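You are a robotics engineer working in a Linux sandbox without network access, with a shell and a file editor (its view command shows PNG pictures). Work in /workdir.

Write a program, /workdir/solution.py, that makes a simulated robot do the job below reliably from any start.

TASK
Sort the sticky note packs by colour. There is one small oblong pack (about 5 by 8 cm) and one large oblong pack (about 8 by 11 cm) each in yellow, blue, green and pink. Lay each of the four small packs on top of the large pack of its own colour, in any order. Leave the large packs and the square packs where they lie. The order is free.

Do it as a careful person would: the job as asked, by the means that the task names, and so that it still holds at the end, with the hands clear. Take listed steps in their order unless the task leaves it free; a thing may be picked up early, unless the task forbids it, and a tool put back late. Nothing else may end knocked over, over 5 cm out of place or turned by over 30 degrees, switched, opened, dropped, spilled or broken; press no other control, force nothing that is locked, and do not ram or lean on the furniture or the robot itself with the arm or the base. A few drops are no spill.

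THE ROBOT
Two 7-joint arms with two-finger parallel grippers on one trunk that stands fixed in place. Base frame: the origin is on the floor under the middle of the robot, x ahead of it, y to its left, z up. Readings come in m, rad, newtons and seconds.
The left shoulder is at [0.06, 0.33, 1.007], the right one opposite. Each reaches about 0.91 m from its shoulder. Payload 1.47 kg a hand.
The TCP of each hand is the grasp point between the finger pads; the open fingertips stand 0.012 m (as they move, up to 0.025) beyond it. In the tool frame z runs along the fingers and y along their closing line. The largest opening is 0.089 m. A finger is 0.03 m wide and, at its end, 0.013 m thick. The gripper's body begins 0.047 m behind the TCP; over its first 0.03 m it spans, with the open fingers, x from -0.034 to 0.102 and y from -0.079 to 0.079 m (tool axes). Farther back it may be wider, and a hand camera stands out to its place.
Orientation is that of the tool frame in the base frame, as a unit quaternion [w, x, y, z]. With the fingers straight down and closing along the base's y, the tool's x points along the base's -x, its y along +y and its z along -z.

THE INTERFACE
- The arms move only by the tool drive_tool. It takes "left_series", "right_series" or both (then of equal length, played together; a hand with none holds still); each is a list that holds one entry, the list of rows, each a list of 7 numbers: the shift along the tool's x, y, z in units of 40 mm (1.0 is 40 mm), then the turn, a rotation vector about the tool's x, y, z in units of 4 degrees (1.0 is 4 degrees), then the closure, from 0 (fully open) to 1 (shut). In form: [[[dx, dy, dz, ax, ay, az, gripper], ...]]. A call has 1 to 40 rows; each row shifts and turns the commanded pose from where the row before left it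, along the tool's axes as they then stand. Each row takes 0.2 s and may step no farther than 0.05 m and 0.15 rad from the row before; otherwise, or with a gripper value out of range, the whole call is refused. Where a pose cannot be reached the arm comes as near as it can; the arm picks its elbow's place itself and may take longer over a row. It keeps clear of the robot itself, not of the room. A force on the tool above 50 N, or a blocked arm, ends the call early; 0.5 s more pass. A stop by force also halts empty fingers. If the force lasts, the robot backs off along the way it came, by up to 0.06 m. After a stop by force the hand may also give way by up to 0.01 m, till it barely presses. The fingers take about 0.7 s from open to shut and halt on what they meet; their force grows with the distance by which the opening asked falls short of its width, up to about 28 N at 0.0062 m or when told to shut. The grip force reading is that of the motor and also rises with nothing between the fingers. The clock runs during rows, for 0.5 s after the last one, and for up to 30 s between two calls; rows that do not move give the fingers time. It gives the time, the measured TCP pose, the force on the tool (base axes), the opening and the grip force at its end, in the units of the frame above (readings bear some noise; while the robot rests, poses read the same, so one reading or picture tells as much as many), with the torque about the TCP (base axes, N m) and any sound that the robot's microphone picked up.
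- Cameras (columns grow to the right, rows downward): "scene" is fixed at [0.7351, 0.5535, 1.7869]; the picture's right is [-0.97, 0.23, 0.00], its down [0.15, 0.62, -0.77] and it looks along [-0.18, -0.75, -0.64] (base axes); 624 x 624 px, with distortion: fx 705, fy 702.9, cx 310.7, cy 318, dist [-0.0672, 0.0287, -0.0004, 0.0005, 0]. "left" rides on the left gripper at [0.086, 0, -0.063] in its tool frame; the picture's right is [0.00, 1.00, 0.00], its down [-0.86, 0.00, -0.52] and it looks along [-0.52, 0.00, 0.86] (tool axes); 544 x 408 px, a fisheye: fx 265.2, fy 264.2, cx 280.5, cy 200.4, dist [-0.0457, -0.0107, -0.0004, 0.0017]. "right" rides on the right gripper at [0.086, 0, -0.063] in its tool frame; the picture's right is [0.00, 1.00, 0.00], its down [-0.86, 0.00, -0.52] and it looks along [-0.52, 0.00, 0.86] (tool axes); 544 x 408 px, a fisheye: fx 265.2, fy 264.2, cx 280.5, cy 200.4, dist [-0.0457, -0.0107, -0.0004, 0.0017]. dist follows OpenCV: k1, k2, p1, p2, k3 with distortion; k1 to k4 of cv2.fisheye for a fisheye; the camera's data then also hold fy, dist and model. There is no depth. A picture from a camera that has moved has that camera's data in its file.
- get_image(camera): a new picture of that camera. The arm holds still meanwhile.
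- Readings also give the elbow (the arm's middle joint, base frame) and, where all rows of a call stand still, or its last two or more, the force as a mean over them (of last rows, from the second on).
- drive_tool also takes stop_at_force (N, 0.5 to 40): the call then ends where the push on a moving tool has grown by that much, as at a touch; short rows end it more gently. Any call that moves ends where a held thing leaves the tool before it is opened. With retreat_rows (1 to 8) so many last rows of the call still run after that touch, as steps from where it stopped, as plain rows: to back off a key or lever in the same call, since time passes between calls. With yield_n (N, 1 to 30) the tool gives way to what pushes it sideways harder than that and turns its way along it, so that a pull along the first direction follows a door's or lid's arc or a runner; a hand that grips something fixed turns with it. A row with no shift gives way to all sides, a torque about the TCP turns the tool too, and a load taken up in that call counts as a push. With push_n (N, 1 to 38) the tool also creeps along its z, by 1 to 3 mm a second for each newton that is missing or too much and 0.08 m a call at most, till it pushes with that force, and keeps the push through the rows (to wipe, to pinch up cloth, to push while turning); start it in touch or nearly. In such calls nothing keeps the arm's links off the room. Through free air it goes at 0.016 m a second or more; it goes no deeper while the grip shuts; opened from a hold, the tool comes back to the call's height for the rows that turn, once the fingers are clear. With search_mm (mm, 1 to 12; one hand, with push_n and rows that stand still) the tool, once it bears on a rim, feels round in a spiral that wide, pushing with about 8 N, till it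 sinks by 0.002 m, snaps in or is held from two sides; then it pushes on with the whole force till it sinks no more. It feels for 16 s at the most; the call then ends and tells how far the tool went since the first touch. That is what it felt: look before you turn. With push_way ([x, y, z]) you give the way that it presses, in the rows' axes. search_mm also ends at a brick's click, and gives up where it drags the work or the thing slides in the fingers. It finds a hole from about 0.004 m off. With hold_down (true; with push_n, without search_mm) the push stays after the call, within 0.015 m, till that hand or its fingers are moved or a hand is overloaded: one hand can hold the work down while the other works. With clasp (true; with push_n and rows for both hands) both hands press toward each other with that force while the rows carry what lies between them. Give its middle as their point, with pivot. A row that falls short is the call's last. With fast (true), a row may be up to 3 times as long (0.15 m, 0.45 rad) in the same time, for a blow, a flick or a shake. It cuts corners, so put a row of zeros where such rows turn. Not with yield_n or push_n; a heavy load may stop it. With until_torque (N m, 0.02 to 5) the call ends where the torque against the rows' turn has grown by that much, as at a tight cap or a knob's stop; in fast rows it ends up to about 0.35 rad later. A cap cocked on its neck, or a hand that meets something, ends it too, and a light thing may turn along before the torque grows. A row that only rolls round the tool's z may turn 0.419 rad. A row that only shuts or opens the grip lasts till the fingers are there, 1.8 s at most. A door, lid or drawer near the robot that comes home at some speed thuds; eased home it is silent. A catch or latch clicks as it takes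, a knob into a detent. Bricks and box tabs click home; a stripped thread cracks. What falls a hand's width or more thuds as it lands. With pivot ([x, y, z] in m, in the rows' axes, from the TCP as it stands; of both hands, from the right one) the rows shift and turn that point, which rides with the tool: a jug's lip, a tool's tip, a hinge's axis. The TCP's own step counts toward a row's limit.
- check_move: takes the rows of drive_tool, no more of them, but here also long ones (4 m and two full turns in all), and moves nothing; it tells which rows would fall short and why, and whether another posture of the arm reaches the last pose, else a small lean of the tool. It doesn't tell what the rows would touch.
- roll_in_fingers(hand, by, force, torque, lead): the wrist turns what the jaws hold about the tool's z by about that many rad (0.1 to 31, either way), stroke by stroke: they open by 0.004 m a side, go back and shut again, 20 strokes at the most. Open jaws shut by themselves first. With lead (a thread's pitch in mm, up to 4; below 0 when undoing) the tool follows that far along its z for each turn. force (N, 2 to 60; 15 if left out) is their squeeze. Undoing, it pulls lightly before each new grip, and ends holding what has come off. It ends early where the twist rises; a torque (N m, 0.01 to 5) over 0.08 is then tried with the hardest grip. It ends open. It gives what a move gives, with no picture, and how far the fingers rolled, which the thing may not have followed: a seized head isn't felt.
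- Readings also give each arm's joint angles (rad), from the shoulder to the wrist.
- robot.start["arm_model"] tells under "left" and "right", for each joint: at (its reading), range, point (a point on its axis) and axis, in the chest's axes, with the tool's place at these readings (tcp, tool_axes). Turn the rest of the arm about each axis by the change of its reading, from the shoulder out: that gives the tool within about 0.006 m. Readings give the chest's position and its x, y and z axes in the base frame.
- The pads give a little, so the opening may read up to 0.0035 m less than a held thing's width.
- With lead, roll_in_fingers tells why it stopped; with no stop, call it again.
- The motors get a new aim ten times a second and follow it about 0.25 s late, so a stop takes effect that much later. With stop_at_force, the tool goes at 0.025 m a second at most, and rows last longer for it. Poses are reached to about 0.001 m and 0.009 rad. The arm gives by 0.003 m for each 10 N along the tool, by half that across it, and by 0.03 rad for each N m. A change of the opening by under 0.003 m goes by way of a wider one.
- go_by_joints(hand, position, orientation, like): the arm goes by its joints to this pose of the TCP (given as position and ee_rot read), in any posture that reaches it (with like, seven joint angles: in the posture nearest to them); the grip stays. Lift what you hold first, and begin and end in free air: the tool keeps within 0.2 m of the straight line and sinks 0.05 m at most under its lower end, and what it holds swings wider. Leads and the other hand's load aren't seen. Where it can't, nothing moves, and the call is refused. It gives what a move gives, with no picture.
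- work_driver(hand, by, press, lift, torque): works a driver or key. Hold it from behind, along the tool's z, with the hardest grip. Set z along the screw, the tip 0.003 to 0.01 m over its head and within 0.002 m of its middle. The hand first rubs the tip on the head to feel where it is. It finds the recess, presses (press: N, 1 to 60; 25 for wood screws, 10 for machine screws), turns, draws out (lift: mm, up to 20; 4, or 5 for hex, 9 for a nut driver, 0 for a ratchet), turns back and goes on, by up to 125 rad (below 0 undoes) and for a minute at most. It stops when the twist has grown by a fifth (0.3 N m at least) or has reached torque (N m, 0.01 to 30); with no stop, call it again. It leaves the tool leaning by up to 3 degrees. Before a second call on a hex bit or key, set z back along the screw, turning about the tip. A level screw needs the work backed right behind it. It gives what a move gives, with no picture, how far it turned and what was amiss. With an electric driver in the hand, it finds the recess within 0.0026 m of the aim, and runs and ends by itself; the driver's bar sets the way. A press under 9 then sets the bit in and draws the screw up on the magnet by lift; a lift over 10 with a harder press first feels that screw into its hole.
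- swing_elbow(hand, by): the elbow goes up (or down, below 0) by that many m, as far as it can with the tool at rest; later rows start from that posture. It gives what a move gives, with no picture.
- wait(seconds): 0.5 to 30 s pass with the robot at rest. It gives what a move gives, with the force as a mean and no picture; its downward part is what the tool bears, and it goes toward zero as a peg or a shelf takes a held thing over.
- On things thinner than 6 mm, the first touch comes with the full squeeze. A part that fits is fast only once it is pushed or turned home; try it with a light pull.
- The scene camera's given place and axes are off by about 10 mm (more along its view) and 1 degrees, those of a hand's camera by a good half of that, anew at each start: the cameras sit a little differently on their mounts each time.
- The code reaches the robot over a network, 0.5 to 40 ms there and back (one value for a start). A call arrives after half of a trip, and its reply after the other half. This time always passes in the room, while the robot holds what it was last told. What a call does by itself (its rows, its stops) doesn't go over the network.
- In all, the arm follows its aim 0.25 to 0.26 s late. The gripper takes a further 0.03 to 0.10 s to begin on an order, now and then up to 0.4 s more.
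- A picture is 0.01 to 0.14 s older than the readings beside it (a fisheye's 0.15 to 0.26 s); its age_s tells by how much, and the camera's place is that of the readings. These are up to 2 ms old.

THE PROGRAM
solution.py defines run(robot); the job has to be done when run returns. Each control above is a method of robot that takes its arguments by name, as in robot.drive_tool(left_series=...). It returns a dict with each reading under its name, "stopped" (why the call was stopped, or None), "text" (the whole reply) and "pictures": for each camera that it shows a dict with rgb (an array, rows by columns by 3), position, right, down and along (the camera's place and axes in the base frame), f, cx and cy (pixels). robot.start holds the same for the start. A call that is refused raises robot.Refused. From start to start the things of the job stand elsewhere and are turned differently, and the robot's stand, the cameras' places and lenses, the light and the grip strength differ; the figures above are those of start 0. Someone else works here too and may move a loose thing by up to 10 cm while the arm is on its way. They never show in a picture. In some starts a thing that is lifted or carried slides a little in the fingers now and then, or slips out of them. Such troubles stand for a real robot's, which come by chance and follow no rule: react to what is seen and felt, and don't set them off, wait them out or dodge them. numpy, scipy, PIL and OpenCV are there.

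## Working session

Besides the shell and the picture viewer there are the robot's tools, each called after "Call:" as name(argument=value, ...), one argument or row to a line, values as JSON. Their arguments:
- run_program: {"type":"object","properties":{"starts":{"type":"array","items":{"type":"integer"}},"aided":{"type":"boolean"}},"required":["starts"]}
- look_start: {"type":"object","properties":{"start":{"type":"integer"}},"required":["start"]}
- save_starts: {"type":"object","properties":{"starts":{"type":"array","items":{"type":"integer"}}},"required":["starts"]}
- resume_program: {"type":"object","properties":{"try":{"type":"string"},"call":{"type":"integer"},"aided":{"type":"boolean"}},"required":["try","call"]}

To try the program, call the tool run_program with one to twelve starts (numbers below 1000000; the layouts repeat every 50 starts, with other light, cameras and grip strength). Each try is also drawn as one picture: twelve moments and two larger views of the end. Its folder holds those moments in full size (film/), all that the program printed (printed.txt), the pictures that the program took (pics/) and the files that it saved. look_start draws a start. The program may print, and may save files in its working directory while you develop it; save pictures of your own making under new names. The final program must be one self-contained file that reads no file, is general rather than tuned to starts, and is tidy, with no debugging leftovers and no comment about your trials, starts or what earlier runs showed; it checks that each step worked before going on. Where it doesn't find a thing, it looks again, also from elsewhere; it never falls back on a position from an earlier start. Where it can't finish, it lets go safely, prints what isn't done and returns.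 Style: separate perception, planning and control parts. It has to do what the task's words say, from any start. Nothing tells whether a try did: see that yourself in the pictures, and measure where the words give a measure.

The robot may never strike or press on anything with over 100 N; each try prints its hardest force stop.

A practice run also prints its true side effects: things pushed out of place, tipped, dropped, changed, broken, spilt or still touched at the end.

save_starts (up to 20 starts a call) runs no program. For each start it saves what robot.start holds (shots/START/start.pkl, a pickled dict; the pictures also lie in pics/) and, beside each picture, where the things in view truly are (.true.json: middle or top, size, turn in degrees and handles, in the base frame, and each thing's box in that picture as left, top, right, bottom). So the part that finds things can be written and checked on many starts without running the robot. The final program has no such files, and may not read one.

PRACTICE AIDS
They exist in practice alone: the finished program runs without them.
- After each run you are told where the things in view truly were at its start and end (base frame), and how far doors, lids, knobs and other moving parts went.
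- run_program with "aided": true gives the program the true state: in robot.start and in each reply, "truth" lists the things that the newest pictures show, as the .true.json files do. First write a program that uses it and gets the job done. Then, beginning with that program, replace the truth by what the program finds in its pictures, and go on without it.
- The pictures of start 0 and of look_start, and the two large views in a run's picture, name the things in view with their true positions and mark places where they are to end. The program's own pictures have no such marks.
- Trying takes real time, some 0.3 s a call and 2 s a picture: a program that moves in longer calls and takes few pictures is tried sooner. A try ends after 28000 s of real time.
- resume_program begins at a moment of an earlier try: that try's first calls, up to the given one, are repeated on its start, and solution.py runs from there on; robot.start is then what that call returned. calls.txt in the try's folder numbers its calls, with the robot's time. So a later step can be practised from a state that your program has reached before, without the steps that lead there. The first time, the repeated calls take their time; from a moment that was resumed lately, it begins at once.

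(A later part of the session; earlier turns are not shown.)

```bash
cd /workdir; cat src/e_control.py
```

```text
# ======================================================================================
# Control
# ======================================================================================

class Setback(Exception):
    """A step did not go as planned; the job goes on from what the cameras show."""


class Slipped(Setback):
    """The pack has left the fingers."""


class Arm:
    """One arm with its gripper and camera."""
    ROW_TIME, ROW_SHIFT, ROW_TURN, MAX_ROWS = 0.2, 0.04, 4 * DEG, 40
    TOUCH_FORCE, SLIDE_FORCE = 3.0, 5.0
    DRIFT = 25 * DEG            # of a joint from the natural posture: beyond it the elbow sinks or the wrist flips

    def __init__(self, robot, hand):
        self.robot, self.hand = robot, hand
        self.reading = robot.start
        self.reach = Reach(robot.start["arm_model"][hand], robot.start["chest position"])
        self.joints = Joints(robot.start["arm_model"][hand], robot.start["chest position"])
        self.mount = Mount()
        self.calibrated = False
        self.closure = 0.0
        self.grip = None
        self.aim = self.pose

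    def frame(self):
        w, x, y, z = self.reading[f"{self.hand}_ee_rot"]
        return np.array(self.reading[f"{self.hand}_position"]), Rotation.from_quat([x, y, z, w]).as_matrix()

    @property
    def angles(self):
        return np.array(self.reading[f"{self.hand}_joint angles"])

    @property
    def pose(self):
        """The measured tool pose; its heading tells which way round the wrist is turned."""
        pose = tool_pose(*self.frame())
        wound = self.reach.azimuth(pose) - self.reach.sense * self.angles[6]
        pose[3] = wound + wrap(pose[3] - wound)
        return pose

    @property
    def opening(self):
        return self.reading[f"{self.hand}_opening"]

    @property
    def gripping(self):
        """Whether the fingers are as far apart as a small pack is wide."""
        return abs(self.opening - GRIP_WIDTH - 0.003) < 0.008

    def _rows(self, poses):
        positions, axes = tool_frame(np.concatenate([[self.aim], poses]))
        back = np.swapaxes(axes[:-1], 1, 2)
        shifts = np.einsum("nij,nj->ni", back, np.diff(positions, axis=0)) / self.ROW_SHIFT
        turns = Rotation.from_matrix(back @ axes[1:]).as_rotvec() / self.ROW_TURN
        return np.c_[shifts, turns, np.full(len(poses), self.closure)].tolist()

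    def can_follow(self, path):
        """Ask the robot whether it can follow a path without meeting itself; halts on the way keep the joints in range."""
        poses = interpolate([self.aim, *path], 0.08, 0.3)
        if len(poses) > self.MAX_ROWS:
            poses = np.array(path)
        try:
            answer = self.robot.check_move(**{f"{self.hand}_series": [self._rows(poses)]})["text"]
        except self.robot.Refused:
            return False
        return "fall short" not in answer or "at its end" in answer

    def _check(self, reply):
        """Take in the robot's reply to a move, and see that a held pack is still there."""
        self.reading = reply
        if self.grip is not None and (not self.gripping or "left the tool" in (reply["stopped"] or "")):
            self.grip, self.aim = None, self.pose
            raise Slipped("the pack slipped out of the fingers")

    def _drive(self, poses, **options):
        """Pass through poses, one a row; returns why the robot stopped early, if it did."""
        for part in np.array_split(poses, -(-len(poses) // self.MAX_ROWS)):
            try:
                self._check(self.robot.drive_tool(**{f"{self.hand}_series": [self._rows(part)]}, **options))
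            except self.robot.Refused as refusal:
                raise Setback(f"a move was refused: {refusal}") from refusal
            stopped = self.reading["stopped"]
            lag = self.pose - part[-1]
            lag[3] = wrap(lag[3])
            miss = max(np.linalg.norm(lag[:3]), 0.15 * np.abs(lag[3:]).max())
            self.aim = part[-1] + (lag if stopped or miss > 0.005 or "push_n" in options else 0.3 * lag)
            if stopped or miss > 0.015:
                return stopped or "the arm fell short"
        return None

    def _steps(self, path, speed):
        return interpolate([self.aim, *path], speed * self.ROW_TIME, min(0.13, 2 * speed))

    def move(self, path, speed, **options):
        stopped = self._drive(self._steps(path, speed), **options)
        if stopped:
            raise Setback(stopped)

    def straighten(self):
        """Bring the arm back to its natural posture, with the tool at rest in free air."""
        for _ in range(8):
            natural = self.reach.posture(self.pose).angles
            posture = self.joints.toward(self.angles, natural)
            if np.abs(self.angles - natural).max() < self.DRIFT / 2 or np.abs(posture - self.angles).max() < 3 * DEG:
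                return
            try:
                self._check(self.robot.go_by_joints(hand=self.hand, like=posture.tolist(),
                                                    position=self.reading[f"{self.hand}_position"],
                                                    orientation=self.reading[f"{self.hand}_ee_rot"]))
            except self.robot.Refused:
                self._check(self.robot.swing_elbow(hand=self.hand, by=0.2))
            self.aim = self.pose
            if self.reading["stopped"]:
                raise Setback(self.reading["stopped"])

    def travel(self, path, speed):
        """Move through free air, with a halt to straighten the arm wherever it would drift."""
        poses = self._steps(path, speed)
        while len(poses):
            count = self.joints.rows_until_drift(self.angles, poses, self.reach.posture(poses).angles, self.DRIFT)
            stopped = self._drive(poses[:max(count, 2)])
            if stopped:
                raise Setback(stopped)
            self.straighten()
            poses = poses[max(count, 2):]

    def feel_down(self, pose):
        """Go slowly to a pose; returns whether the tool touched something on the way."""
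        stopped = self._drive(self._steps([pose], 0.011), stop_at_force=self.TOUCH_FORCE)
        if stopped and "force" not in stopped:
            raise Setback(stopped)
        return stopped is not None

    def slide_to(self, pose):
        down = tool_frame(self.aim)[1].T @ -UP
        self.move([pose], 0.025, push_n=self.SLIDE_FORCE, push_way=down.tolist())

    def choose_opening(self, opening):
        """Set the opening that the fingers take during the next move."""
        self.closure = float(np.clip(1 - opening / MAX_OPENING, 0, 1))

    def set_fingers(self, opening):
        self.choose_opening(opening)
        self._drive(self.aim[None])

    def look(self):
        self.reading = self.robot.wait(seconds=0.5)
        picture = self.robot.get_image(camera=self.hand)["pictures"][self.hand]
        return View(picture, self.mount, self.frame(), self.opening)


class Job:
    ROUNDS = 3
    ATTEMPTS = 24           # for one pack in one round
    SURVEY_HEIGHT = 0.36    # of the camera above the counter
    CLOSE_HEIGHT = 0.2
    NEAT = 0.010            # a small pack whose middle is farther from its large pack's is laid again;
    SECURE = 0.02           # if that cannot be done, it still lies securely up to here

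    def __init__(self, robot):
        self.robot = robot
        self.world = World()
        self.arms = {hand: Arm(robot, hand) for hand in HANDS}
        self.planner = Planner(self.world, {hand: arm.reach for hand, arm in self.arms.items()})
        self.active = None
        self.last_seen = {}
        self.failed_poses = []
        self.done = set()

    # ---- moving ----

    def travel(self, arm, goal, opening=None):
        if opening is not None:
            arm.choose_opening(opening)
        arm.straighten()
        for path in self.planner.clear_paths(arm.hand, self.planner.travel_paths(arm.hand, arm.aim, goal)):
            if arm.can_follow(path):
                return arm.travel(path[1:], 0.2)
        raise Setback("no clear way there")

    def park(self, arm):
        rest = self.planner.rest(arm.hand)
        if np.linalg.norm(arm.aim[:3] - rest[:3]) > 0.03:
            self.travel(arm, rest, MAX_OPENING)

    def make_room_for(self, arm):
        if arm.hand != self.active:
            with suppress(Setback):
                self.park(next(other for other in self.arms.values() if other is not arm))
            self.active = arm.hand

    def use(self, hand):
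        """Make a hand the working one: the other gets out of its way, and its camera is calibrated once."""
        arm = self.arms[hand]
        self.make_room_for(arm)
        if not arm.calibrated:
            self.calibrate(arm)
        return arm

    # ---- looking ----

    def view_from(self, arm, target, height, **wishes):
        for _, pose in self.planner.viewpoints(arm.hand, target, height, **wishes):
            try:
                self.travel(arm, pose, MAX_OPENING)
            except Setback:
                continue
            return arm.look()
        raise Setback("no place to look from")

    def look_at(self, target, height, **wishes):
        """A view of a spot, by the working hand unless the other is much better placed."""
        def cost(hand):
            options = self.planner.viewpoints(hand, target, height, **wishes)
            return options[0][0] + 1.5 * (hand != self.active) if options else np.inf
        return self.view_from(self.use(min(HANDS, key=cost)), target, height, **wishes)

    def observe(self, view, held=()):
        """Update the map with a view; returns the packs that it confirms."""
        confirmed = self.world.update(view, held)
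        self.last_seen.update({(p.kind, p.colour): p.xy.copy() for p in self.world.packs})
        return confirmed

    def scene_view(self):
        return View(self.robot.get_image(camera="scene")["pictures"]["scene"], Mount())

    def calibrate(self, arm):
        """Learn how the hand's camera sits, from three differently turned views of the same packs."""
        spots = np.array([p.xy for p in self.world.packs])
        crowds = [spots[np.linalg.norm(spots - spot, axis=1) < 0.25] for spot in spots]
        crowds.sort(key=lambda crowd: abs(np.linalg.norm(crowd.mean(axis=0) - arm.reach.shoulder[:2]) - 0.55)
                    - 0.03 * len(crowd))
        sense = 1 if arm.aim[3] > arm.reach.azimuth(arm.aim) else -1
        views = []
        for crowd in crowds[:3]:
            for turn, lean, height in ((60, 15, 0.30), (-45, 30, 0.27), (0, 48, 0.33)):
                with suppress(Setback):
                    views.append(self.view_from(arm, crowd.mean(axis=0), height, turn=sense * turn * DEG, lean=lean * DEG))
            if len(views) >= 3 and self.fit_mount(arm, views):
                return views
        raise Setback(f"the {arm.hand} camera could not be calibrated")

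    def fit_mount(self, arm, views):
        """Fit a hand camera's mount to its views; the first camera also gives the counter's height."""
        first = not any(other.calibrated for other in self.arms.values() if other is not arm)
        result = calibrate(views, self.world.height, 0.02 if first else 0.001)
        if result is not None:
            arm.mount, arm.calibrated = result[0], True
            self.world.height = result[1] if first else self.world.height
        for view in views:
            view.set_mount(arm.mount)
        return result is not None

    def sketch(self):
        """A rough map from the first pictures; if they show too little, from new ones with the hands drawn in."""
        pictures, top = self.robot.start["pictures"], self.world.height + THICKNESS
        views = [View(pictures["scene"], Mount())]
        views += [View(pictures[hand], arm.mount, arm.frame(), arm.opening) for hand, arm in self.arms.items()]
        sightings = []
        for lift in (None, 0.0, 0.08):
            if lift is not None:
                for arm in self.arms.values():
                    arm.travel([np.r_[moved(self.planner.rest(arm.hand), up=lift)[:3], arm.aim[3:]]], 0.2)
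                views = [self.scene_view()] + [arm.look() for arm in self.arms.values()]
            for view in views:
                sightings += [fit.pack for fit in detect_packs(view, top)]
                packs = self.main_group(merge_sightings(sightings))
                if sum(p.kind == "large" for p in packs) >= 3 and len(packs) >= 8:
                    self.world.packs, self.world.shelf = packs, Shelf(packs, doubt=0.06)
                    return
        raise Setback("the row of large packs is not to be seen")

    @staticmethod
    def main_group(packs):
        """The packs without stray look-alikes far from the others."""
        return [p for p in packs if sum(np.linalg.norm(p.xy - q.xy) < 0.24 for q in packs) > 1]

    def survey(self):
        """Map the packs and the shelf with a calibrated hand camera."""
        self.sketch()
        world = self.world
        hints = world.packs
        spots = [p.xy for p in hints if p.kind != "square"]
        hints = [p for p in hints if min(np.linalg.norm(p.xy - spot) for spot in spots) < 0.22]
        arm = min(self.arms.values(), key=lambda a: sum(np.linalg.norm(s - a.reach.shoulder[:2]) ** 4 for s in spots))
        self.make_room_for(arm)
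        views = self.calibrate(arm)
        while spots:
            end = min(spots, key=world.shelf.along)
            crowd = [s for s in spots if np.linalg.norm(s - end) < 0.32]
            spots = [s for s in spots if np.linalg.norm(s - end) >= 0.32]
            with suppress(Setback):
                views.append(self.look_at(np.mean(crowd, axis=0), self.SURVEY_HEIGHT))
        self.fit_mount(arm, [view for view in views if view.mount is arm.mount])
        world.packs = []
        for view in views:
            self.observe(view)
        for hint in hints:
            if not any(p.colour == hint.colour and np.linalg.norm(p.xy - hint.xy) < 0.07 for p in world.packs):
                with suppress(Setback):
                    self.observe(self.look_at(hint.xy, self.SURVEY_HEIGHT))
        for kind, colour in itertools.product(("large", "small"), COLOURS):
            self.locate(kind, colour)
        if sum(p.kind == "large" for p in world.packs) < 2:
            raise Setback("the row of large packs is not to be seen")
        world.packs = self.main_group(world.packs)
        world.shelf = Shelf(world.packs, doubt=0.0)

    def search_views(self, kind, colour):
        """Views in which to look for a missing pack: near its last place, where the scene camera hints, everywhere."""
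        shelf, near = self.world.shelf, self.last_seen.get((kind, colour))
        close = self.CLOSE_HEIGHT if shelf.doubt == 0 else self.SURVEY_HEIGHT
        plan = [] if near is None else [(near, close, 0.0), (near, close, 0.1), (near, close, -0.1), (near, 0.3, 0.0)]
        for target, height, aside in plan:
            yield target, dict(height=height, aside=aside)
        for fit in detect_packs(self.scene_view(), self.world.height + THICKNESS):
            if (fit.pack.kind, fit.pack.colour) == (kind, colour) and self.world.holds(fit.pack):
                yield fit.pack.xy, dict(height=close)
        for along, depth in itertools.product(np.arange(0.12, shelf.length, 0.24), np.arange(0.14, 0.7, 0.24)):
            if depth < shelf.FRONT or along > shelf.table_start - 0.12:
                yield shelf.point(along, depth), dict(height=0.27)

    def locate(self, kind, colour):
        """A pack from the map; one that is missing there is searched for."""
        if self.world.find(kind, colour) is None:
            for target, wishes in self.search_views(kind, colour):
                try:
                    view = self.look_at(target, **wishes)
                except Setback:
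                    continue
                self.observe(view)
                if kind == "small" and self.world.find(kind, colour) is None:
                    self.world.recover(view, colour, target)
                if self.world.find(kind, colour) is not None:
                    break
        return self.world.find(kind, colour)

    def check_stack(self, colour, tolerance):
        """Look at a stack from the side, where the upper pack's edge shows; returns whether it is right."""
        for aside in (0.09, -0.09, 0.0):
            small, large = self.world.find("small", colour), self.world.find("large", colour)
            if small is None or large is None:
                return False
            with suppress(Setback):
                if small in self.observe(self.look_at(large.xy, self.CLOSE_HEIGHT, aside=aside)):
                    return self.world.stack_error(colour) < tolerance
        self.world.packs = self.world.others(small)
        return False

    # ---- handling a pack ----

    def next_step(self, small, large):
        for step in itertools.islice(self.planner.steps(small, large, self.active), 60):
            if not any(hand == step.hand and np.abs(step.pose - pose).max() < 0.005 for hand, pose in self.failed_poses):
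                return step
        return None

    def approach(self, small, large):
        """Hover over the pack until a fresh look and the plan agree; returns the step to take, if there is one."""
        looked = False
        for _ in range(4):
            step = self.next_step(small, large)
            if step is None:
                return None
            arm = self.use(step.hand)
            hover = self.planner.hover(step.hand, step.pose)
            if looked and np.linalg.norm(hover[:3] - arm.aim[:3]) < 0.035 and abs(hover[3] - arm.aim[3]) < 0.35:
                return step
            try:
                self.travel(arm, hover, MAX_OPENING)
            except Setback:
                self.failed_poses.append((step.hand, step.pose))
                raise
            looked = small in self.observe(arm.look())
            if not looked:
                self.world.packs = self.world.others(small)
            if not looked or large not in self.world.packs:
                raise Setback("a pack was not seen where it was expected")
        return step

    def descend(self, arm, step, depth, rest=()):
        """Feel down to `depth` under the step's pose; returns by how much the fingertips stopped above that pose."""
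        drawn_in = (PINCH[2] - fingertip_reach(step.opening)) * -tool_frame(step.pose)[1][2, 2]
        path = [moved(step.pose, -0.008 * direction(step.pose[3]), up=0.03), moved(step.pose, up=0.016 - drawn_in)]
        if not arm.can_follow([*path, step.pose, *rest]):
            raise Setback("the arm cannot reach the pack this way")
        arm.choose_opening(step.opening)
        arm.move(path, 0.06)
        if not arm.feel_down(moved(step.pose, up=-depth - drawn_in)):
            return None
        return arm.pose[2] + drawn_in - step.pose[2]

    def back_off(self, arm):
        home = 0.025 * self.planner.homeward(arm.hand, arm.aim)
        arm.move([moved(arm.aim, up=0.012), moved(arm.aim, home, up=0.05)], 0.08)

    def slide(self, arm, step, small):
        touch = self.descend(arm, step, 0.006, [step.end])
        try:
            if touch is None or abs(touch) > 0.006:
                raise Setback("the fingertips did not meet the pack's top")
            for pack in self.planner.supports(small):
                pack.dragged += np.linalg.norm((step.end - step.pose)[:2])
            arm.slide_to(arm.aim + step.end - step.pose)
            small.pose, small.grain = small.pose + step.end - step.pose, np.inf
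        finally:
            self.back_off(arm)

    def pick(self, arm, grasp, small):
        """Grip the pack and lift it; returns the tool poses passed on the way up."""
        touch = self.descend(arm, grasp, 0.003, self.planner.lifted(grasp))
        rise = 0.0 if touch is None else touch + 0.0008
        if rise > 0.0045:
            self.back_off(arm)
            raise Setback("a finger landed on something")
        arm.move([moved(grasp.pose, up=rise)], 0.02)
        arm.set_fingers(GRIP_WIDTH - 0.025)
        self.world.packs.remove(small)
        if not arm.gripping:
            arm.set_fingers(grasp.opening)
            self.back_off(arm)
            raise Setback("the fingers did not close on the pack")
        arm.grip = grasp.grip
        arm.move(self.planner.lifted(grasp), 0.08)

    def look_in_hand(self, arm, colour):
        """See how the pack sits in the fingers now, and update the map round it."""
        view = arm.look()
        guess = Pack(colour, "small", arm.grip.pack_at(arm.pose))
        fit = fit_pack(view, guess, np.array([0.006, 0.006, 0.004, 0.02, 0.03, 0.1]), reaches=(0.012, 0.006, 0.003, 0.0015))
        if not arm.gripping:
            arm.grip = None
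            raise Slipped("the pack slipped out of the fingers")
        if fit.firm:
            pitch = fit.pack.pose[5]
            arm.grip = Grip(pitch - arm.pose[5], (arm.pose[:3] - fit.pack.pose[:3]) @ turned(*arm.pose[3:5], pitch))
        return self.observe(view, [fit.pack if fit.firm else guess])

    def carry(self, arm, goal):
        paths = self.planner.carry_paths(arm.hand, arm.grip, arm.aim, self.planner.stand_off(goal))
        for path in itertools.islice(self.planner.clear_paths(arm.hand, paths), 8):
            if arm.can_follow(path):
                return arm.travel(path[1:], 0.16)
        raise Setback("no clear way to carry the pack")

    def bring_to_large(self, arm, colour):
        """Carry the pack until its large pack is seen just ahead; returns the pose to lay it down in."""
        seen = False
        for _ in range(5):
            large = self.world.find("large", colour)
            if large is None:
                break
            cost, goal = self.planner.placement(arm.hand, arm.grip, large, leeway=7 * DEG)
            if np.isinf(cost) or self.world.above(large):
                raise Setback("the pack cannot be laid on its large pack with this grip")
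            held, halt = arm.grip.pack_at(arm.aim), self.planner.stand_off(goal)
            if seen and np.linalg.norm(held[:2] - halt[:2]) < 0.06 and abs(held[3] - halt[3]) < 0.5:
                return goal
            self.carry(arm, goal)
            seen = self.world.find("large", colour) in self.look_in_hand(arm, colour)
        raise Setback("the large pack was not seen where it was expected")

    def lay_down(self, arm, colour, goal):
        """Lower the pack until it touches, and let go."""
        grip = arm.grip
        path = self.planner.lowering(grip, arm.aim, goal)
        if not (self.planner.is_clear(arm.hand, path) and arm.can_follow([*path, grip.tool_at(goal)])):
            raise Setback("no clear way to the pack's place")
        arm.move(path[1:], 0.08)
        arm.feel_down(moved(grip.tool_at(goal), up=-0.006))
        self.release(arm, colour)

    def release(self, arm, colour):
        pack = Pack(colour, "small", arm.grip.pack_at(arm.pose))
        arm.grip = None
        arm.set_fingers(arm.opening + 0.016)
        self.world.packs.append(self.world.resting(pack, self.world.packs))
        self.last_seen["small", colour] = pack.xy
        self.back_off(arm)

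    def set_down_nearby(self, arm, colour):
        """Put the held pack down, at the nearest free spot if there is one."""
        held = Pack(colour, "small", arm.grip.pack_at(arm.aim))
        shifts = [length * direction(way) for length in np.arange(0, 0.2, 0.02) for way in np.arange(0, 360, 30) * DEG]
        for shift in shifts:
            there = held.at([*(held.xy + shift), self.world.height + CARRY_HEIGHT + THICKNESS, held.heading, 0, 0])
            if self.world.shelf.carries(there.xy) and self.planner.is_free(there, 0.02):
                path = [arm.aim, arm.grip.tool_at(there.pose), moved(arm.grip.tool_at(there.pose), up=0.008 - CARRY_HEIGHT)]
                if self.planner.is_clear(arm.hand, path) and arm.can_follow(path):
                    arm.move(path[1:], 0.08)
                    break
        arm.feel_down(np.r_[arm.aim[:2], self.world.height - 0.003, arm.aim[3:]])
        self.release(arm, colour)

    def transfer(self, arm, step, small):
        colour = small.colour
        try:
            try:
                self.pick(arm, step.grasp, small)
                if step.spot is None:
                    self.lay_down(arm, colour, self.bring_to_large(arm, colour))
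                else:
                    self.carry(arm, step.spot)
                    self.look_in_hand(arm, colour)
                    if not self.planner.is_free(small.at(step.spot), 0.01):
                        raise Setback("the spot for the pack is no longer free")
                    self.lay_down(arm, colour, step.spot)
            except Setback:
                if arm.grip is not None:
                    self.set_down_nearby(arm, colour)
                raise
        except Slipped:
            self.last_seen["small", colour] = arm.pose[:2]
            raise

    def sort(self, colour):
        """Work on one small pack until it is seen to lie on its large pack, or nothing more can be done for now."""
        for _ in range(self.ATTEMPTS):
            if self.world.stack_error(colour) < self.NEAT and self.check_stack(colour, self.NEAT):
                return
            large, small = self.locate("large", colour), self.locate("small", colour)
            if small is None or large is None:
                print(f"{colour}: a pack cannot be found")
                return
            if self.world.stack_error(colour) < self.NEAT:
                continue
            if self.world.above(small) or any(p is not small for p in self.world.above(large)):
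                print(f"{colour}: another pack lies in the way")
                return
            step = None
            try:
                step = self.approach(small, large)
                if step is None:
                    print(f"{colour}: no way to take hold of the small pack")
                    return
                if isinstance(step, Slide):
                    self.slide(self.arms[step.hand], step, small)
                else:
                    self.transfer(self.arms[step.hand], step, small)
            except Slipped as slip:
                print(f"{colour}: {slip}")
            except Setback as setback:
                print(f"{colour}: {setback}")
                if step is not None:
                    self.failed_poses.append((step.hand, step.pose))

    # ---- the whole job ----

    def order(self):
        """The far end of the row first, so that no pack is carried past a finished stack."""
        def place(colour):
            large = self.world.find("large", colour)
            return np.inf if large is None else self.world.shelf.along(large.xy)
        return sorted(COLOURS, key=place)

    def work(self):
        self.survey()
        for _ in range(self.ROUNDS):
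            for colour in self.order():
                if colour not in self.done:
                    self.sort(colour)
            self.done = {colour for colour in reversed(self.order())
                         if self.world.stack_error(colour) < self.SECURE and self.check_stack(colour, self.SECURE)}
            if len(self.done) == len(COLOURS):
                return
            self.failed_poses.clear()

    def finish(self):
        """Let go of anything held, draw the hands clear and say what is left undone."""
        for arm in self.arms.values():
            try:
                if arm.grip is not None:
                    arm.feel_down(np.r_[arm.aim[:2], self.world.height - 0.003, arm.aim[3:]])
                    arm.grip = None
                    arm.set_fingers(arm.opening + 0.016)
                if self.world.shelf is not None:
                    self.park(arm)
            except Setback as setback:
                print(f"The {arm.hand} hand could not be drawn back: {setback}")
        missing = [colour for colour in COLOURS if colour not in self.done]
        if missing:
            print("Not done: no small pack was seen on its large pack for " + ", ".join(missing) + ".")
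        else:
            print("Done: each small pack lies on the large pack of its colour.")


def run(robot):
    job = Job(robot)
    try:
        job.work()
    except Setback as setback:
        print(f"Stopped: {setback}")
    finally:
        job.finish()
```

```bash
cd /workdir; cat src/c_world.py
```

```text
def merge_sightings(packs):
    """One pack for each thing seen; where sightings disagree, the sharpest one counts."""
    merged = []
    for pack in sorted(packs, key=lambda p: p.grain):
        rivals = [p for p in merged if p.colour == pack.colour]
        if not any(np.linalg.norm(p.xy - pack.xy) < 0.06 or p.kind == pack.kind != "square" for p in rivals):
            merged.append(pack)
    return merged


def calibrate(views, height, height_doubt):
    """The mount of a hand camera and the counter's height, from several views of the same flat packs."""
    sightings = [[fit.pack for fit in detect_packs(view, height + THICKNESS, max_grain=0.003)] for view in views]
    seen = merge_sightings(itertools.chain(*sightings))
    marks = [p for p in seen if not any(len(p.overlap(q, WRAPPER)) for q in seen if q is not p)]
    tracks = []
    for mark in marks:
        track = []
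        for view, packs in zip(views, sightings):
            for pack in packs:
                if (pack.colour, pack.kind) == (mark.colour, mark.kind) and np.linalg.norm(pack.xy - mark.xy) < 0.04:
                    quarter_turns = round((mark.heading - pack.heading) / (np.pi / 2))
                    level = np.r_[pack.pose[:3], pack.heading + quarter_turns * np.pi / 2, 0, 0]
                    track.append(fit_pack(view, pack.at(level), LEVEL).edges)
        if len(track) >= 2:
            tracks.append((mark, track))
    if len(tracks) < 2:
        return None
    doubt = np.r_[[0.012] * 3, [0.005] * 3, 0.3, height_doubt]

    def unpack(x):
        mount, level = Mount(*np.split(x[:6] * doubt[:6], 2), x[6] * doubt[6]), height + x[7] * doubt[7]
        for view in views:
            view.set_mount(mount)
        poses = [[*(mark.xy + 0.01 * stray[:2]), level + THICKNESS, mark.heading + 0.1 * stray[2], 0, 0]
                 for (mark, _), stray in zip(tracks, x[8:].reshape(-1, 3))]
        return mount, level, poses

    def residuals(x):
        packs = [mark.at(pose) for (mark, _), pose in zip(tracks, unpack(x)[2])]
        return np.concatenate([0.6 * x[:8]] + [edges.misfit(pack) for pack, (_, track) in zip(packs, tracks)
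                                               for edges in track])

    x = np.zeros(8 + 3 * len(tracks))
    for loss, scale in (("soft_l1", 1.0), ("cauchy", 0.6)):
        x = least_squares(residuals, x, loss=loss, f_scale=scale, max_nfev=30, ftol=1e-5).x
    if np.median(np.abs(residuals(x))) > 0.6:
        return None
    return unpack(x)[:2]


class Shelf:
    """The fixtures round the packs, placed by the row of large packs that lies along the back panel.

    'Along' counts from the raised neighbouring shelf at the row's end, 'depth' from the back panel.
    """
    SAFE_DEPTH = 0.24       # a pack whose middle is within this depth lies well on the shelf
    FRONT = 0.33            # nothing of the shelving stands out farther than this
    STEP_HEIGHT = 0.052     # the neighbouring shelf,
    GOODS = (0.03, 0.125)   # how far back on it its goods begin, and their height
    DISPLAY_HEIGHT = 0.30   # what stands on the shelf beyond the packs

    def __init__(self, packs, doubt):
        self.doubt = doubt
        row = np.array([p.xy for p in packs if p.kind == "large"])
        along = self._line_through(row)
        middle = row.mean(axis=0)
        if sum((p.xy - middle) @ along for p in packs if p.kind != "large") < 0:
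            along = -along
        inward = np.array([along[1], -along[0]])
        self.along_axis, self.inward = along, inward * np.sign(inward @ middle)
        corners = np.concatenate([p.corners(WRAPPER)[:, :2] for p in packs])
        self.panel = (corners @ self.inward).max()
        self.start = (corners @ along).min() - 0.008
        self.length = max(self.along(corners).max(), *(self.along(p.xy) + 0.25 for p in packs if p.kind != "square"))
        outside = np.array([p.xy for p in packs if self.depth(p.xy) > self.SAFE_DEPTH + 0.02]).reshape(-1, 2)
        self.table_start = self.along(outside).min(initial=self.length)
        self.table_depth = self.depth(outside).max(initial=self.SAFE_DEPTH)

    @staticmethod
    def _line_through(points):
        """Direction of a row in which one pack may be out of line."""
        groups = [np.array(g) for g in itertools.combinations(points, min(3, len(points)))]
        fits = [np.linalg.svd(g - g.mean(axis=0))[1:] for g in groups]
        return min(fits, key=lambda fit: (fit[0][1] + 0.003) / fit[0][0])[1][0]

    @property
    def facing(self):
        return bearing(self.inward)

    def along(self, points):
        return points[..., :2] @ self.along_axis - self.start

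    def depth(self, points):
        return self.panel - points[..., :2] @ self.inward

    def point(self, along, depth):
        return (self.start + along) * self.along_axis + (self.panel - depth) * self.inward

    def carries(self, points):
        """Whether a pack let go here would land on the shelf or on the table that joins it."""
        along, depth = self.along(points), self.depth(points)
        on_table = (along > self.table_start - 0.005) & (depth < self.table_depth + 0.02)
        return (along > 0) & (along < self.length) & ((depth < self.SAFE_DEPTH) | on_table)

    def clearance(self, points, counter):
        """Distance of points from the back panel and from what stands at both ends of the shelf."""
        along, depth, height = self.along(points), self.depth(points), points[..., 2] - counter
        front = depth - self.FRONT
        step = np.maximum(along, height - self.STEP_HEIGHT)
        goods = np.maximum(along + self.GOODS[0], height - self.GOODS[1])
        display = np.maximum(self.length - along, height - self.DISPLAY_HEIGHT)
        return np.minimum(depth, np.maximum(front, np.minimum.reduce([step, goods, display]))) - self.doubt


class World:
    """The map: the counter's height, the shelf and the packs as last seen."""
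    SHARP = 0.0026          # coarser views than this change nothing in the map

    def __init__(self):
        self.height = NOMINAL_COUNTER_HEIGHT
        self.shelf = None
        self.packs = []

    def find(self, kind, colour):
        return next((p for p in self.packs if (p.kind, p.colour) == (kind, colour)), None)

    def others(self, pack):
        return [p for p in self.packs if p is not pack]

    def above(self, pack, among=None):
        """The packs that lie on this one."""
        among = self.others(pack) if among is None else among
        return [p for p in among if p.pose[2] > pack.pose[2] + 0.002 and len(p.overlap(pack))]

    def resting(self, pack, among, margin=WRAPPER):
        """The pack as it would settle at its place, on the counter and on the packs under it."""
        props = [np.c_[pack.corners(WRAPPER)[:, :2], np.full(4, self.height)]]
        for other in among if pack.kind == "small" else []:
            spots = pack.overlap(other, margin)
            normal = other.axes[:, 2]
            props.append(np.c_[spots, other.pose[2] - (spots - other.xy) @ normal[:2] / normal[2]])
        props = np.concatenate(props)
        if len(props) == 4:
            return pack.at([*pack.xy, self.height + THICKNESS, pack.heading, 0, 0])
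        spots = (props[:, :2] - pack.xy) @ turned(pack.heading)[:2, :2]
        floor, slope_x, slope_y = linprog([1, 0, 0], -np.c_[np.ones(len(spots)), spots], -props[:, 2],
                                          bounds=(None, None)).x
        return pack.at([*pack.xy, floor + THICKNESS, pack.heading, np.arctan(slope_y), -np.arctan(slope_x)])

    def refit(self, view, pack, among, held=()):
        """Fit a pack near its known place, allowing for what it lies on and what lies on it."""
        near = [p for p in among if np.linalg.norm(p.xy - pack.xy) < 0.15]
        covers = [p for p in near if p.kind == "small" and p.pose[2] > pack.pose[2] + 0.002]
        under = [p for p in near if p not in covers and len(p.overlap(pack, BACKING))]
        covers += held
        if pack.kind != "small":
            return fit_pack(view, self.resting(pack, []), FLAT, covers)
        fits = []
        for margin in (WRAPPER, 0.0, 0.004):        # the packs' true outlines are known only roughly
            guess = self.resting(fits[0].pack if fits and fits[0].firm else pack, under, margin)
            if all(np.abs(guess.pose - fit.pack.pose)[4:].max() > 0.035 for fit in fits):
                fits.append(fit_pack(view, guess, PROPPED if guess.pose[2] > self.height + 1.1 * THICKNESS else FLAT, covers))
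        best = max(fits, key=lambda fit: fit.score)
        if not best.firm:
            free = fit_pack(view, pack, LEANING, covers)
            best = free if free.complete else best
        return best

    def presence(self, view, pack, among, held=()):
        """The share of a pack's top that is in sight, and the share of that which shows its colour."""
        points = pack.grid()
        labels = view.sample(points)[1]
        in_sight = labels != UNSEEN
        for cover in [*self.above(pack, among), *held]:
            in_sight &= ~hidden_by(view, cover, points)
        labels = labels[in_sight]
        own = np.isin(labels, (LABELS[pack.colour], GLARE))
        stranger = (labels < OTHER) & ~own & (pack.kind != "small")
        return in_sight.mean(), (own.sum() + stranger.sum()) / max(len(labels), 1) * own.any()

    def is_there(self, view, fit, among, held=()):
        """Whether a fitted pack shows its colour and, if it may lie on others, edges of its own."""
        return (self.presence(view, fit.pack, among, held)[1] > 0.85
                and (fit.pack.kind != "small" or fit.stands_out_from(among)))

    def update(self, view, held=()):
        """Bring the map up to date with a view; returns the packs that it confirms."""
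        confirmed, doubtful = [], []
        for pack in sorted(self.packs, key=lambda p: -p.pose[2]):
            others = self.others(pack)
            in_sight, coloured = self.presence(view, pack, others, held)
            if view.grain(pack.pose[:3]) > self.SHARP or in_sight < 0.3:
                continue
            fit = self.refit(view, pack, others, held)
            if fit.firm and self.is_there(view, fit, others, held):
                moved = np.linalg.norm(fit.pack.corners() - pack.corners(), axis=1).max() > 0.004
                if fit.pack.grain < (2.5 if moved else 1.3) * pack.grain:
                    pack.pose, pack.grain = fit.pack.pose, fit.pack.grain
                confirmed.append(pack)
            elif coloured < 0.8:
                self.packs.remove(pack)
            elif in_sight > 0.7:
                doubtful.append(pack)
        certain = [p for p in self.packs if p not in doubtful]
        for fit in detect_packs(view, self.height + THICKNESS, [*certain, *held], self.SHARP):
            former = [p for p in doubtful if p.twin_of(fit.pack)]
            rest = [p for p in self.packs if p not in former]
            pack = self.refit(view, fit.pack, rest, held).pack
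            if self.holds(pack) and not any(pack.twin_of(p) or pack.clashes_with(p) for p in [*rest, *held]):
                self.packs = rest + [pack]
                confirmed.append(pack)
        return confirmed

    def holds(self, pack):
        """Whether a pack could lie at this place at all."""
        shelf = self.shelf
        return shelf.depth(pack.xy) > -shelf.doubt and shelf.along(pack.xy) > -shelf.doubt

    def recover(self, view, colour, near):
        """Find a small pack that lies partly or wholly on other packs, even on its own colour."""
        fits = []
        for lift in (0.003, 0.010):
            patch = Patch(view, colour, near, self.height + THICKNESS + lift, 0.16)
            if patch.own.sum() * CELL ** 2 < 0.002:
                continue
            for pack in self.packs:
                if np.linalg.norm(pack.xy - near[:2]) < 0.25:
                    patch.explain(pack)
            guess = patch.best_rectangle(["small"])
            if guess is not None:
                fits.append(self.refit(view, self.resting(guess, self.packs), self.packs))
        fits = [fit for fit in fits if fit.complete and self.holds(fit.pack) and self.is_there(view, fit, self.packs)]
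        if fits:
            self.packs.append(max(fits, key=lambda fit: fit.agreement).pack)
        return bool(fits)

    def stack_error(self, colour):
        """How far the small pack's middle is from the large one's; infinite unless it lies flat on it."""
        small, large = self.find("small", colour), self.find("large", colour)
        if small is None or large is None:
            return np.inf
        flat = abs(small.pose[2] - large.pose[2] - THICKNESS) < 0.005 and small.axes[2, 2] > np.cos(7 * DEG)
        return np.linalg.norm(small.xy - large.xy) if flat else np.inf
```

```bash
cd /workdir; sed -n 305,365p src/d_planning.py; cat hook.py; cat devlib.py
```

```text
        liking = 1.5 * np.abs(leans - 40 * DEG) + 40 * np.abs(offsets)
        for end, twist in itertools.product((0, np.pi), twists):
            gripped = small.axes @ turned(end + twist)
            angles = Rotation.from_matrix(gripped).as_euler("ZXY")
            poses = np.c_[small.pose[:3] + pinches @ (small.axes @ turned(end)).T, angles - np.outer(leans, [0, 0, 1])]
            strains = {hand: np.maximum(self.strain(hand, poses), self.strain(hand, moved(poses, up=0.03)))
                       for hand in hands if self.reaches[hand].posture(self.reaches[hand].outward(poses)).slack.max() > 0}
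            if all(np.isinf(strain).all() for strain in strains.values()):
                continue
            may_turn = {pinch[0]: twist == 0 or self.is_free(small.at([*(pose[:3] - gripped @ pinch), *angles]), -0.003, under)
                        for pose, pinch in zip(poses[::len(self.LEANS)], pinches[::len(self.LEANS)])}
            openings = self.OPENINGS + 0.022 * abs(twist)
            rises = np.array([self.rise_needed(tool_points(poses, finger_points(GRIP_WIDTH, opening)), obstacles, 0.004)
                              for opening in openings]).clip(0, None)
            crowding = rises * 300 + 0.3 * np.arange(len(openings))[:, None]
            for hand, strain in strains.items():
                for i, k in enumerate(crowding.argmin(axis=0)):
                    if np.isfinite(strain[i]) and rises[k, i] < 0.0045 and may_turn[offsets[i]]:
                        pose = self.reaches[hand].outward(moved(poses[i], up=rises[k, i]))
                        cost = strain[i] + liking[i] + crowding[k, i] + 1.8 * abs(twist)
                        found.append(Grasp(hand, Grip(leans[i], pinches[i] + rises[k, i] * UP), pose, openings[k], cost))
        return sorted(found, key=lambda grasp: grasp.cost)

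    def placement(self, hand, grip, large, leeway=0.0):
        """Cost and pose of the neatest way to lay the held pack in the middle of a large one."""
        shelf = self.world.shelf
        turns, backs, tips = (a.ravel() for a in np.meshgrid(
            np.arange(0, 360, 10) * DEG, [0, 0.004, 0.008] if leeway else [0, 0.004], np.unique([0, -leeway, leeway])))
        headings = large.heading + turns
        poses = np.c_[large.xy - backs[:, None] * direction(headings).T,
                      np.full(len(turns), large.pose[2] + THICKNESS), headings, 0 * turns, tips]
        grid = Pack(large.colour, "small", np.zeros(6)).grid(inset=0.001)
        tops = poses[:, None, :3] + grid @ np.swapaxes(turned(headings), -1, -2)
        overhang = (np.abs(large.local(tops)[..., :2]) - large.half).clip(0, None).max(axis=(1, 2))
        tools = grip.tool_at(poses)
        cost = np.maximum(self.strain(hand, tools), self.strain(hand, moved(tools, up=0.02)))
        cost += overhang * 200 + backs * 100 + np.abs(tips) * 12
        cost[shelf.depth(tops).min(axis=1) < WRAPPER + 0.002] = np.inf
        best = cost.argmin()
        return cost[best], self.reaches[hand].outward(poses[best])

    def direct(self, small, large, hands=HANDS, twists=(0.0,)):
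        """Grasps with which one hand can take the small pack to the large one, each with its cost and end pose."""
        options = []
        for grasp in self.grasps(small, hands, twists):
            if options and grasp.cost > min(cost for cost, _, _ in options) + 0.5:
                break
            key = (grasp.hand, grasp.grip.lean, grasp.grip.pinch[0], large.pose.tobytes())
            if key not in self.placing_costs:
                self.placing_costs[key] = self.placement(grasp.hand, grasp.grip, large)
            cost, goal = self.placing_costs[key]
            if np.isfinite(cost):
                options.append((grasp.cost + cost, grasp, goal))
        return sorted(options, key=lambda option: option[0])

    def is_free(self, small, margin, ignoring=()):
        """Whether a small pack can lie here, on the counter itself."""
        shelf, corners = self.world.shelf, small.corners()
        return (min(shelf.depth(corners).min(), shelf.along(corners).min()) > margin and
                not any(len(small.overlap(p, margin / 2)) for p in self.neighbours(small, small.xy) if p not in ignoring))



# ---------------- development hook (never part of the final file) ----------------
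import copy as _copy, pickle as _pickle, time as _time, traceback as _tb
_run = run
_T = open("trace.txt", "w")
_LOG = []
_S = dict(t=0.0, depth=0, truth=None, n=0, calls=0)
_SZ = {(0.109,0.079):'pink',(0.108,0.079):'green',(0.111,0.079):'blue',(0.104,0.079):'yellow',(0.079,0.059):'pink',(0.079,0.055):'blue'}
def _f(x):
    if isinstance(x, np.ndarray) and x.shape == (6,):
        return "[%.3f %.3f %.4f|%.0f %.0f %.0f]" % (*x[:3], *(x[3:] / DEG))
    if isinstance(x, np.ndarray): return str(x.round(3))
    if isinstance(x, Pack): return f"{x.kind}-{x.colour}{_f(x.pose)}"
    if isinstance(x, Arm): return x.hand
    if isinstance(x, Transfer): return f"Transfer({x.hand} L{x.grasp.grip.lean/DEG:.0f} p{(x.grasp.grip.pinch*1000).round(1)} op{x.opening} c{x.grasp.cost:.1f} {_f(x.pose)} spot={_f(x.spot)})"
    if isinstance(x, Slide): return f"Slide({x.hand} {_f(x.pose)}->{_f(x.end)})"
    if isinstance(x, View): return f"view#{getattr(x,'n','?')}"
    if isinstance(x, Grasp): return "grasp"
    if isinstance(x, (list, tuple)): return "[" + " ".join(_f(y) if not isinstance(y, Pack) else y.kind[:2] + y.colour[0] for y in x) + "]"
    if isinstance(x, float): return f"{x:.4f}"
    return str(x)
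def _say(s):
    _T.write(f"{_S['t']:6.1f} c{_S['calls']:<4d}" + " " * _S['depth'] + s + "\n"); _T.flush()
class _Proxy:
    def __init__(s, r): s.r = r; s.start = r.start; s.Refused = r.Refused
    def __getattr__(s, name):
        def call(**kw):
            _S['calls'] += 1
            rep = getattr(s.r, name)(**kw)
            _S['t'] = rep.get('time_s', _S['t'])
            if name == 'get_image': _S['truth'] = rep.get('truth'); _S['pic'] = rep['pictures'][kw['camera']]; _S['cam'] = kw['camera']
            if rep.get('stopped'): _say(f"! {name} stopped: {rep['stopped'][:90]}")
            if name == 'check_move' and 'fall short' in rep['text']: _say("! check: " + rep['text'][:300].replace("\n", " "))
            _LOG.append(('call', name, kw, {k: v for k, v in rep.items() if k not in ('pictures', 'truth')}))
            return rep
        return call
def _errors(packs):
    T = _S['truth']
    if not T: return ''
    T = T['things'] if isinstance(T, dict) else T
    out = []
    for p in packs:
        c = [t for t in T if 'sticky' in t['name'] and t['name'].split()[0] == p.kind]
        if not c: out.append(f"{p.kind[:2]}{p.colour[0]}?"); continue
        t = min(c, key=lambda t: np.hypot(*(p.xy - t['centre'][:2])))
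        out.append(f"{p.kind[:2]}{p.colour[0]}:{1000*np.hypot(*(p.xy - t['centre'][:2])):.0f}/{1000*(p.pose[2]-.005-t['centre'][2]):.0f}/{wrap(p.heading/DEG-t['yaw'],90):.0f}")
    return ' '.join(out)
def _trace(cls, name):
    f = getattr(cls, name)
    def g(self, *a, **k):
        _say(f"> {name}({', '.join([_f(x) for x in a] + [f'{n}={_f(v)}' for n, v in k.items()])})"); _S['depth'] += 1; t0 = _time.process_time()
        try:
            r = f(self, *a, **k)
        except Setback as e:
            _S['depth'] -= 1; _say(f"< {name} RAISED {e}"); raise
        _S['depth'] -= 1
        dt = _time.process_time() - t0
        if r is not None or dt > 5: _say(f"< {name} {_f(r)}" + (f" cpu{dt:.0f}" if dt > 2 else ""))
        return r
    setattr(cls, name, g)
_vi = View.__init__
def _vinit(self, picture, mount, tool=None, opening=None):
    _vi(self, picture, mount, tool, opening); self.n = _S['n']; _S['n'] += 1
    _LOG.append(('view', self.n, dict(picture=picture, mount=mount, tool=tool, opening=opening, truth=_S['truth'])))
View.__init__ = _vinit
_up = World.update
def _update(self, view, held=()):
    before = _copy.deepcopy(self)
    r = _up(self, view, held)
    _LOG.append(('update', view.n, dict(before=before.__dict__ | dict(packs=[p.__dict__ for p in before.packs], shelf=before.shelf.__dict__), held=[p.__dict__ for p in held], after=[_copy.deepcopy(p.__dict__) for p in self.packs], mount=view.mount.__dict__)))
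    gone = {(p.kind, p.colour) for p in before.packs if p.kind != 'square'} - {(p.kind, p.colour) for p in self.packs}
    _say(f"update view#{view.n} n={len(self.packs)} {_errors(list(r) + list(held)) or _f(r)}" + (f" GONE {gone}" if gone else ""))
    return r
World.update = _update
for _n in "travel park look_at calibrate sketch survey check_stack next_step descend slide pick look_in_hand carry bring_to_large lay_down release set_down_nearby sort".split(): _trace(Job, _n)
_trace(World, "recover")
_ji = Job.__init__
def _jinit(self, robot): _ji(self, robot); _S['job'] = self
Job.__init__ = _jinit
def run(robot):
    t0 = _time.process_time()
    try:
        _run(_Proxy(robot))
    except Exception:
        print(_tb.format_exc()[-1500:]); _say(_tb.format_exc())
    finally:
        w = _S['job'].world
        _say(f"height {w.height:.4f} " + " ".join(f"{h}:{np.round(a.mount.turn,4)} {np.round(a.mount.shift,4)} {a.mount.bloom:.2f}" for h, a in _S['job'].arms.items()))
        if w.shelf: _say(str({k: _f(v) for k, v in w.shelf.__dict__.items()}))
        for e in _LOG:
            if e[0] == 'view': e[2]['mount'] = dict(e[2]['mount'].__dict__)
        _pickle.dump(_LOG, open("log.pkl", "wb"))
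        print(f"t={_S['t']:.0f}s cpu={_time.process_time()-t0:.0f}s calls={_S['calls']} views={_S['n']} h={w.height:.4f}")
from common import *
import time,sys,os,glob
exec(''.join(open(f).read() for f in sorted(glob.glob('/workdir/src/[a-e]_*.py'))))
def qR(q): return Rotation.from_quat([*q[1:],q[0]]).as_matrix()
BGR={'yellow':(0,255,255),'green':(0,255,0),'blue':(255,80,0),'pink':(255,0,255)}
def overlay(v,packs,k=1,labels=False):
    im=np.uint8(v.rgb[:,:,::-1]*255)
    if labels: im=np.uint8([BGR[c] for c in COLOURS]+[(40,40,40),(255,255,255),(0,0,120)])[v.labels]//2+im//2
    im=cv2.resize(im,None,fx=k,fy=k,interpolation=cv2.INTER_CUBIC)
    for p in packs:
        c=p.corners();pts=np.concatenate([np.linspace(c[i],c[(i+1)%4],8) for i in range(4)])
        u=(v.project(pts)+.5)*k-.5
        cv2.polylines(im,[np.int32(u*16)],True,(0,0,255),1,cv2.LINE_AA,4)
        cv2.putText(im,p.kind[:2],tuple(np.int32(u.mean(0))-[7,-3]),0,.4,(0,0,0))
    return im
def startview(d,cam): return View(d['pictures'][cam],Mount(),*( ((np.array(d[cam+'_position']),qR(d[cam+'_ee_rot'])),d[cam+'_opening']) if cam!='scene' else ()))
class Log:
    def __init__(s,run):
        s.L=pickle.load(open(f'/workdir/runs/{run}/log.pkl','rb'));s.views={e[1]:e[2] for e in s.L if e[0]=='view'};s.ups={e[1]:e[2] for e in s.L if e[0]=='update'}
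    def view(s,n):
        d=s.views[n];m=s.ups[n]['mount'] if n in s.ups else d['mount'];return View(d['picture'],Mount(**m),d['tool'],d['opening'])
    def world(s,n):
        b=s.ups[n]['before'];w=World();w.height=b['height'];w.packs=[Pack(**{k:(v.copy() if k=='pose' else v) for k,v in p.items() if k in Pack.__dataclass_fields__}) for p in b['packs']]
        w.shelf=Shelf.__new__(Shelf);w.shelf.__dict__.update(b['shelf']);return w
    def held(s,n): return [Pack(**{k:v for k,v in p.items() if k in Pack.__dataclass_fields__}) for p in s.ups[n]['held']]
    def after(s,n): return [Pack(**{k:v for k,v in p.items() if k in Pack.__dataclass_fields__}) for p in s.ups[n]['after']]
    def truth(s,n): return [t for t in (s.views[n]['truth'] or []) if 'sticky' in t['name']]
def front(v,packs): return [p for p in packs if (p.pose[:3]-v.place)@v.axes[:,2]>0.02]
def tile(ims,cols):
    while len(ims)%cols: ims.append(np.zeros_like(ims[0]))
    return np.vstack([np.hstack(ims[i:i+cols]) for i in range(0,len(ims),cols)])
```

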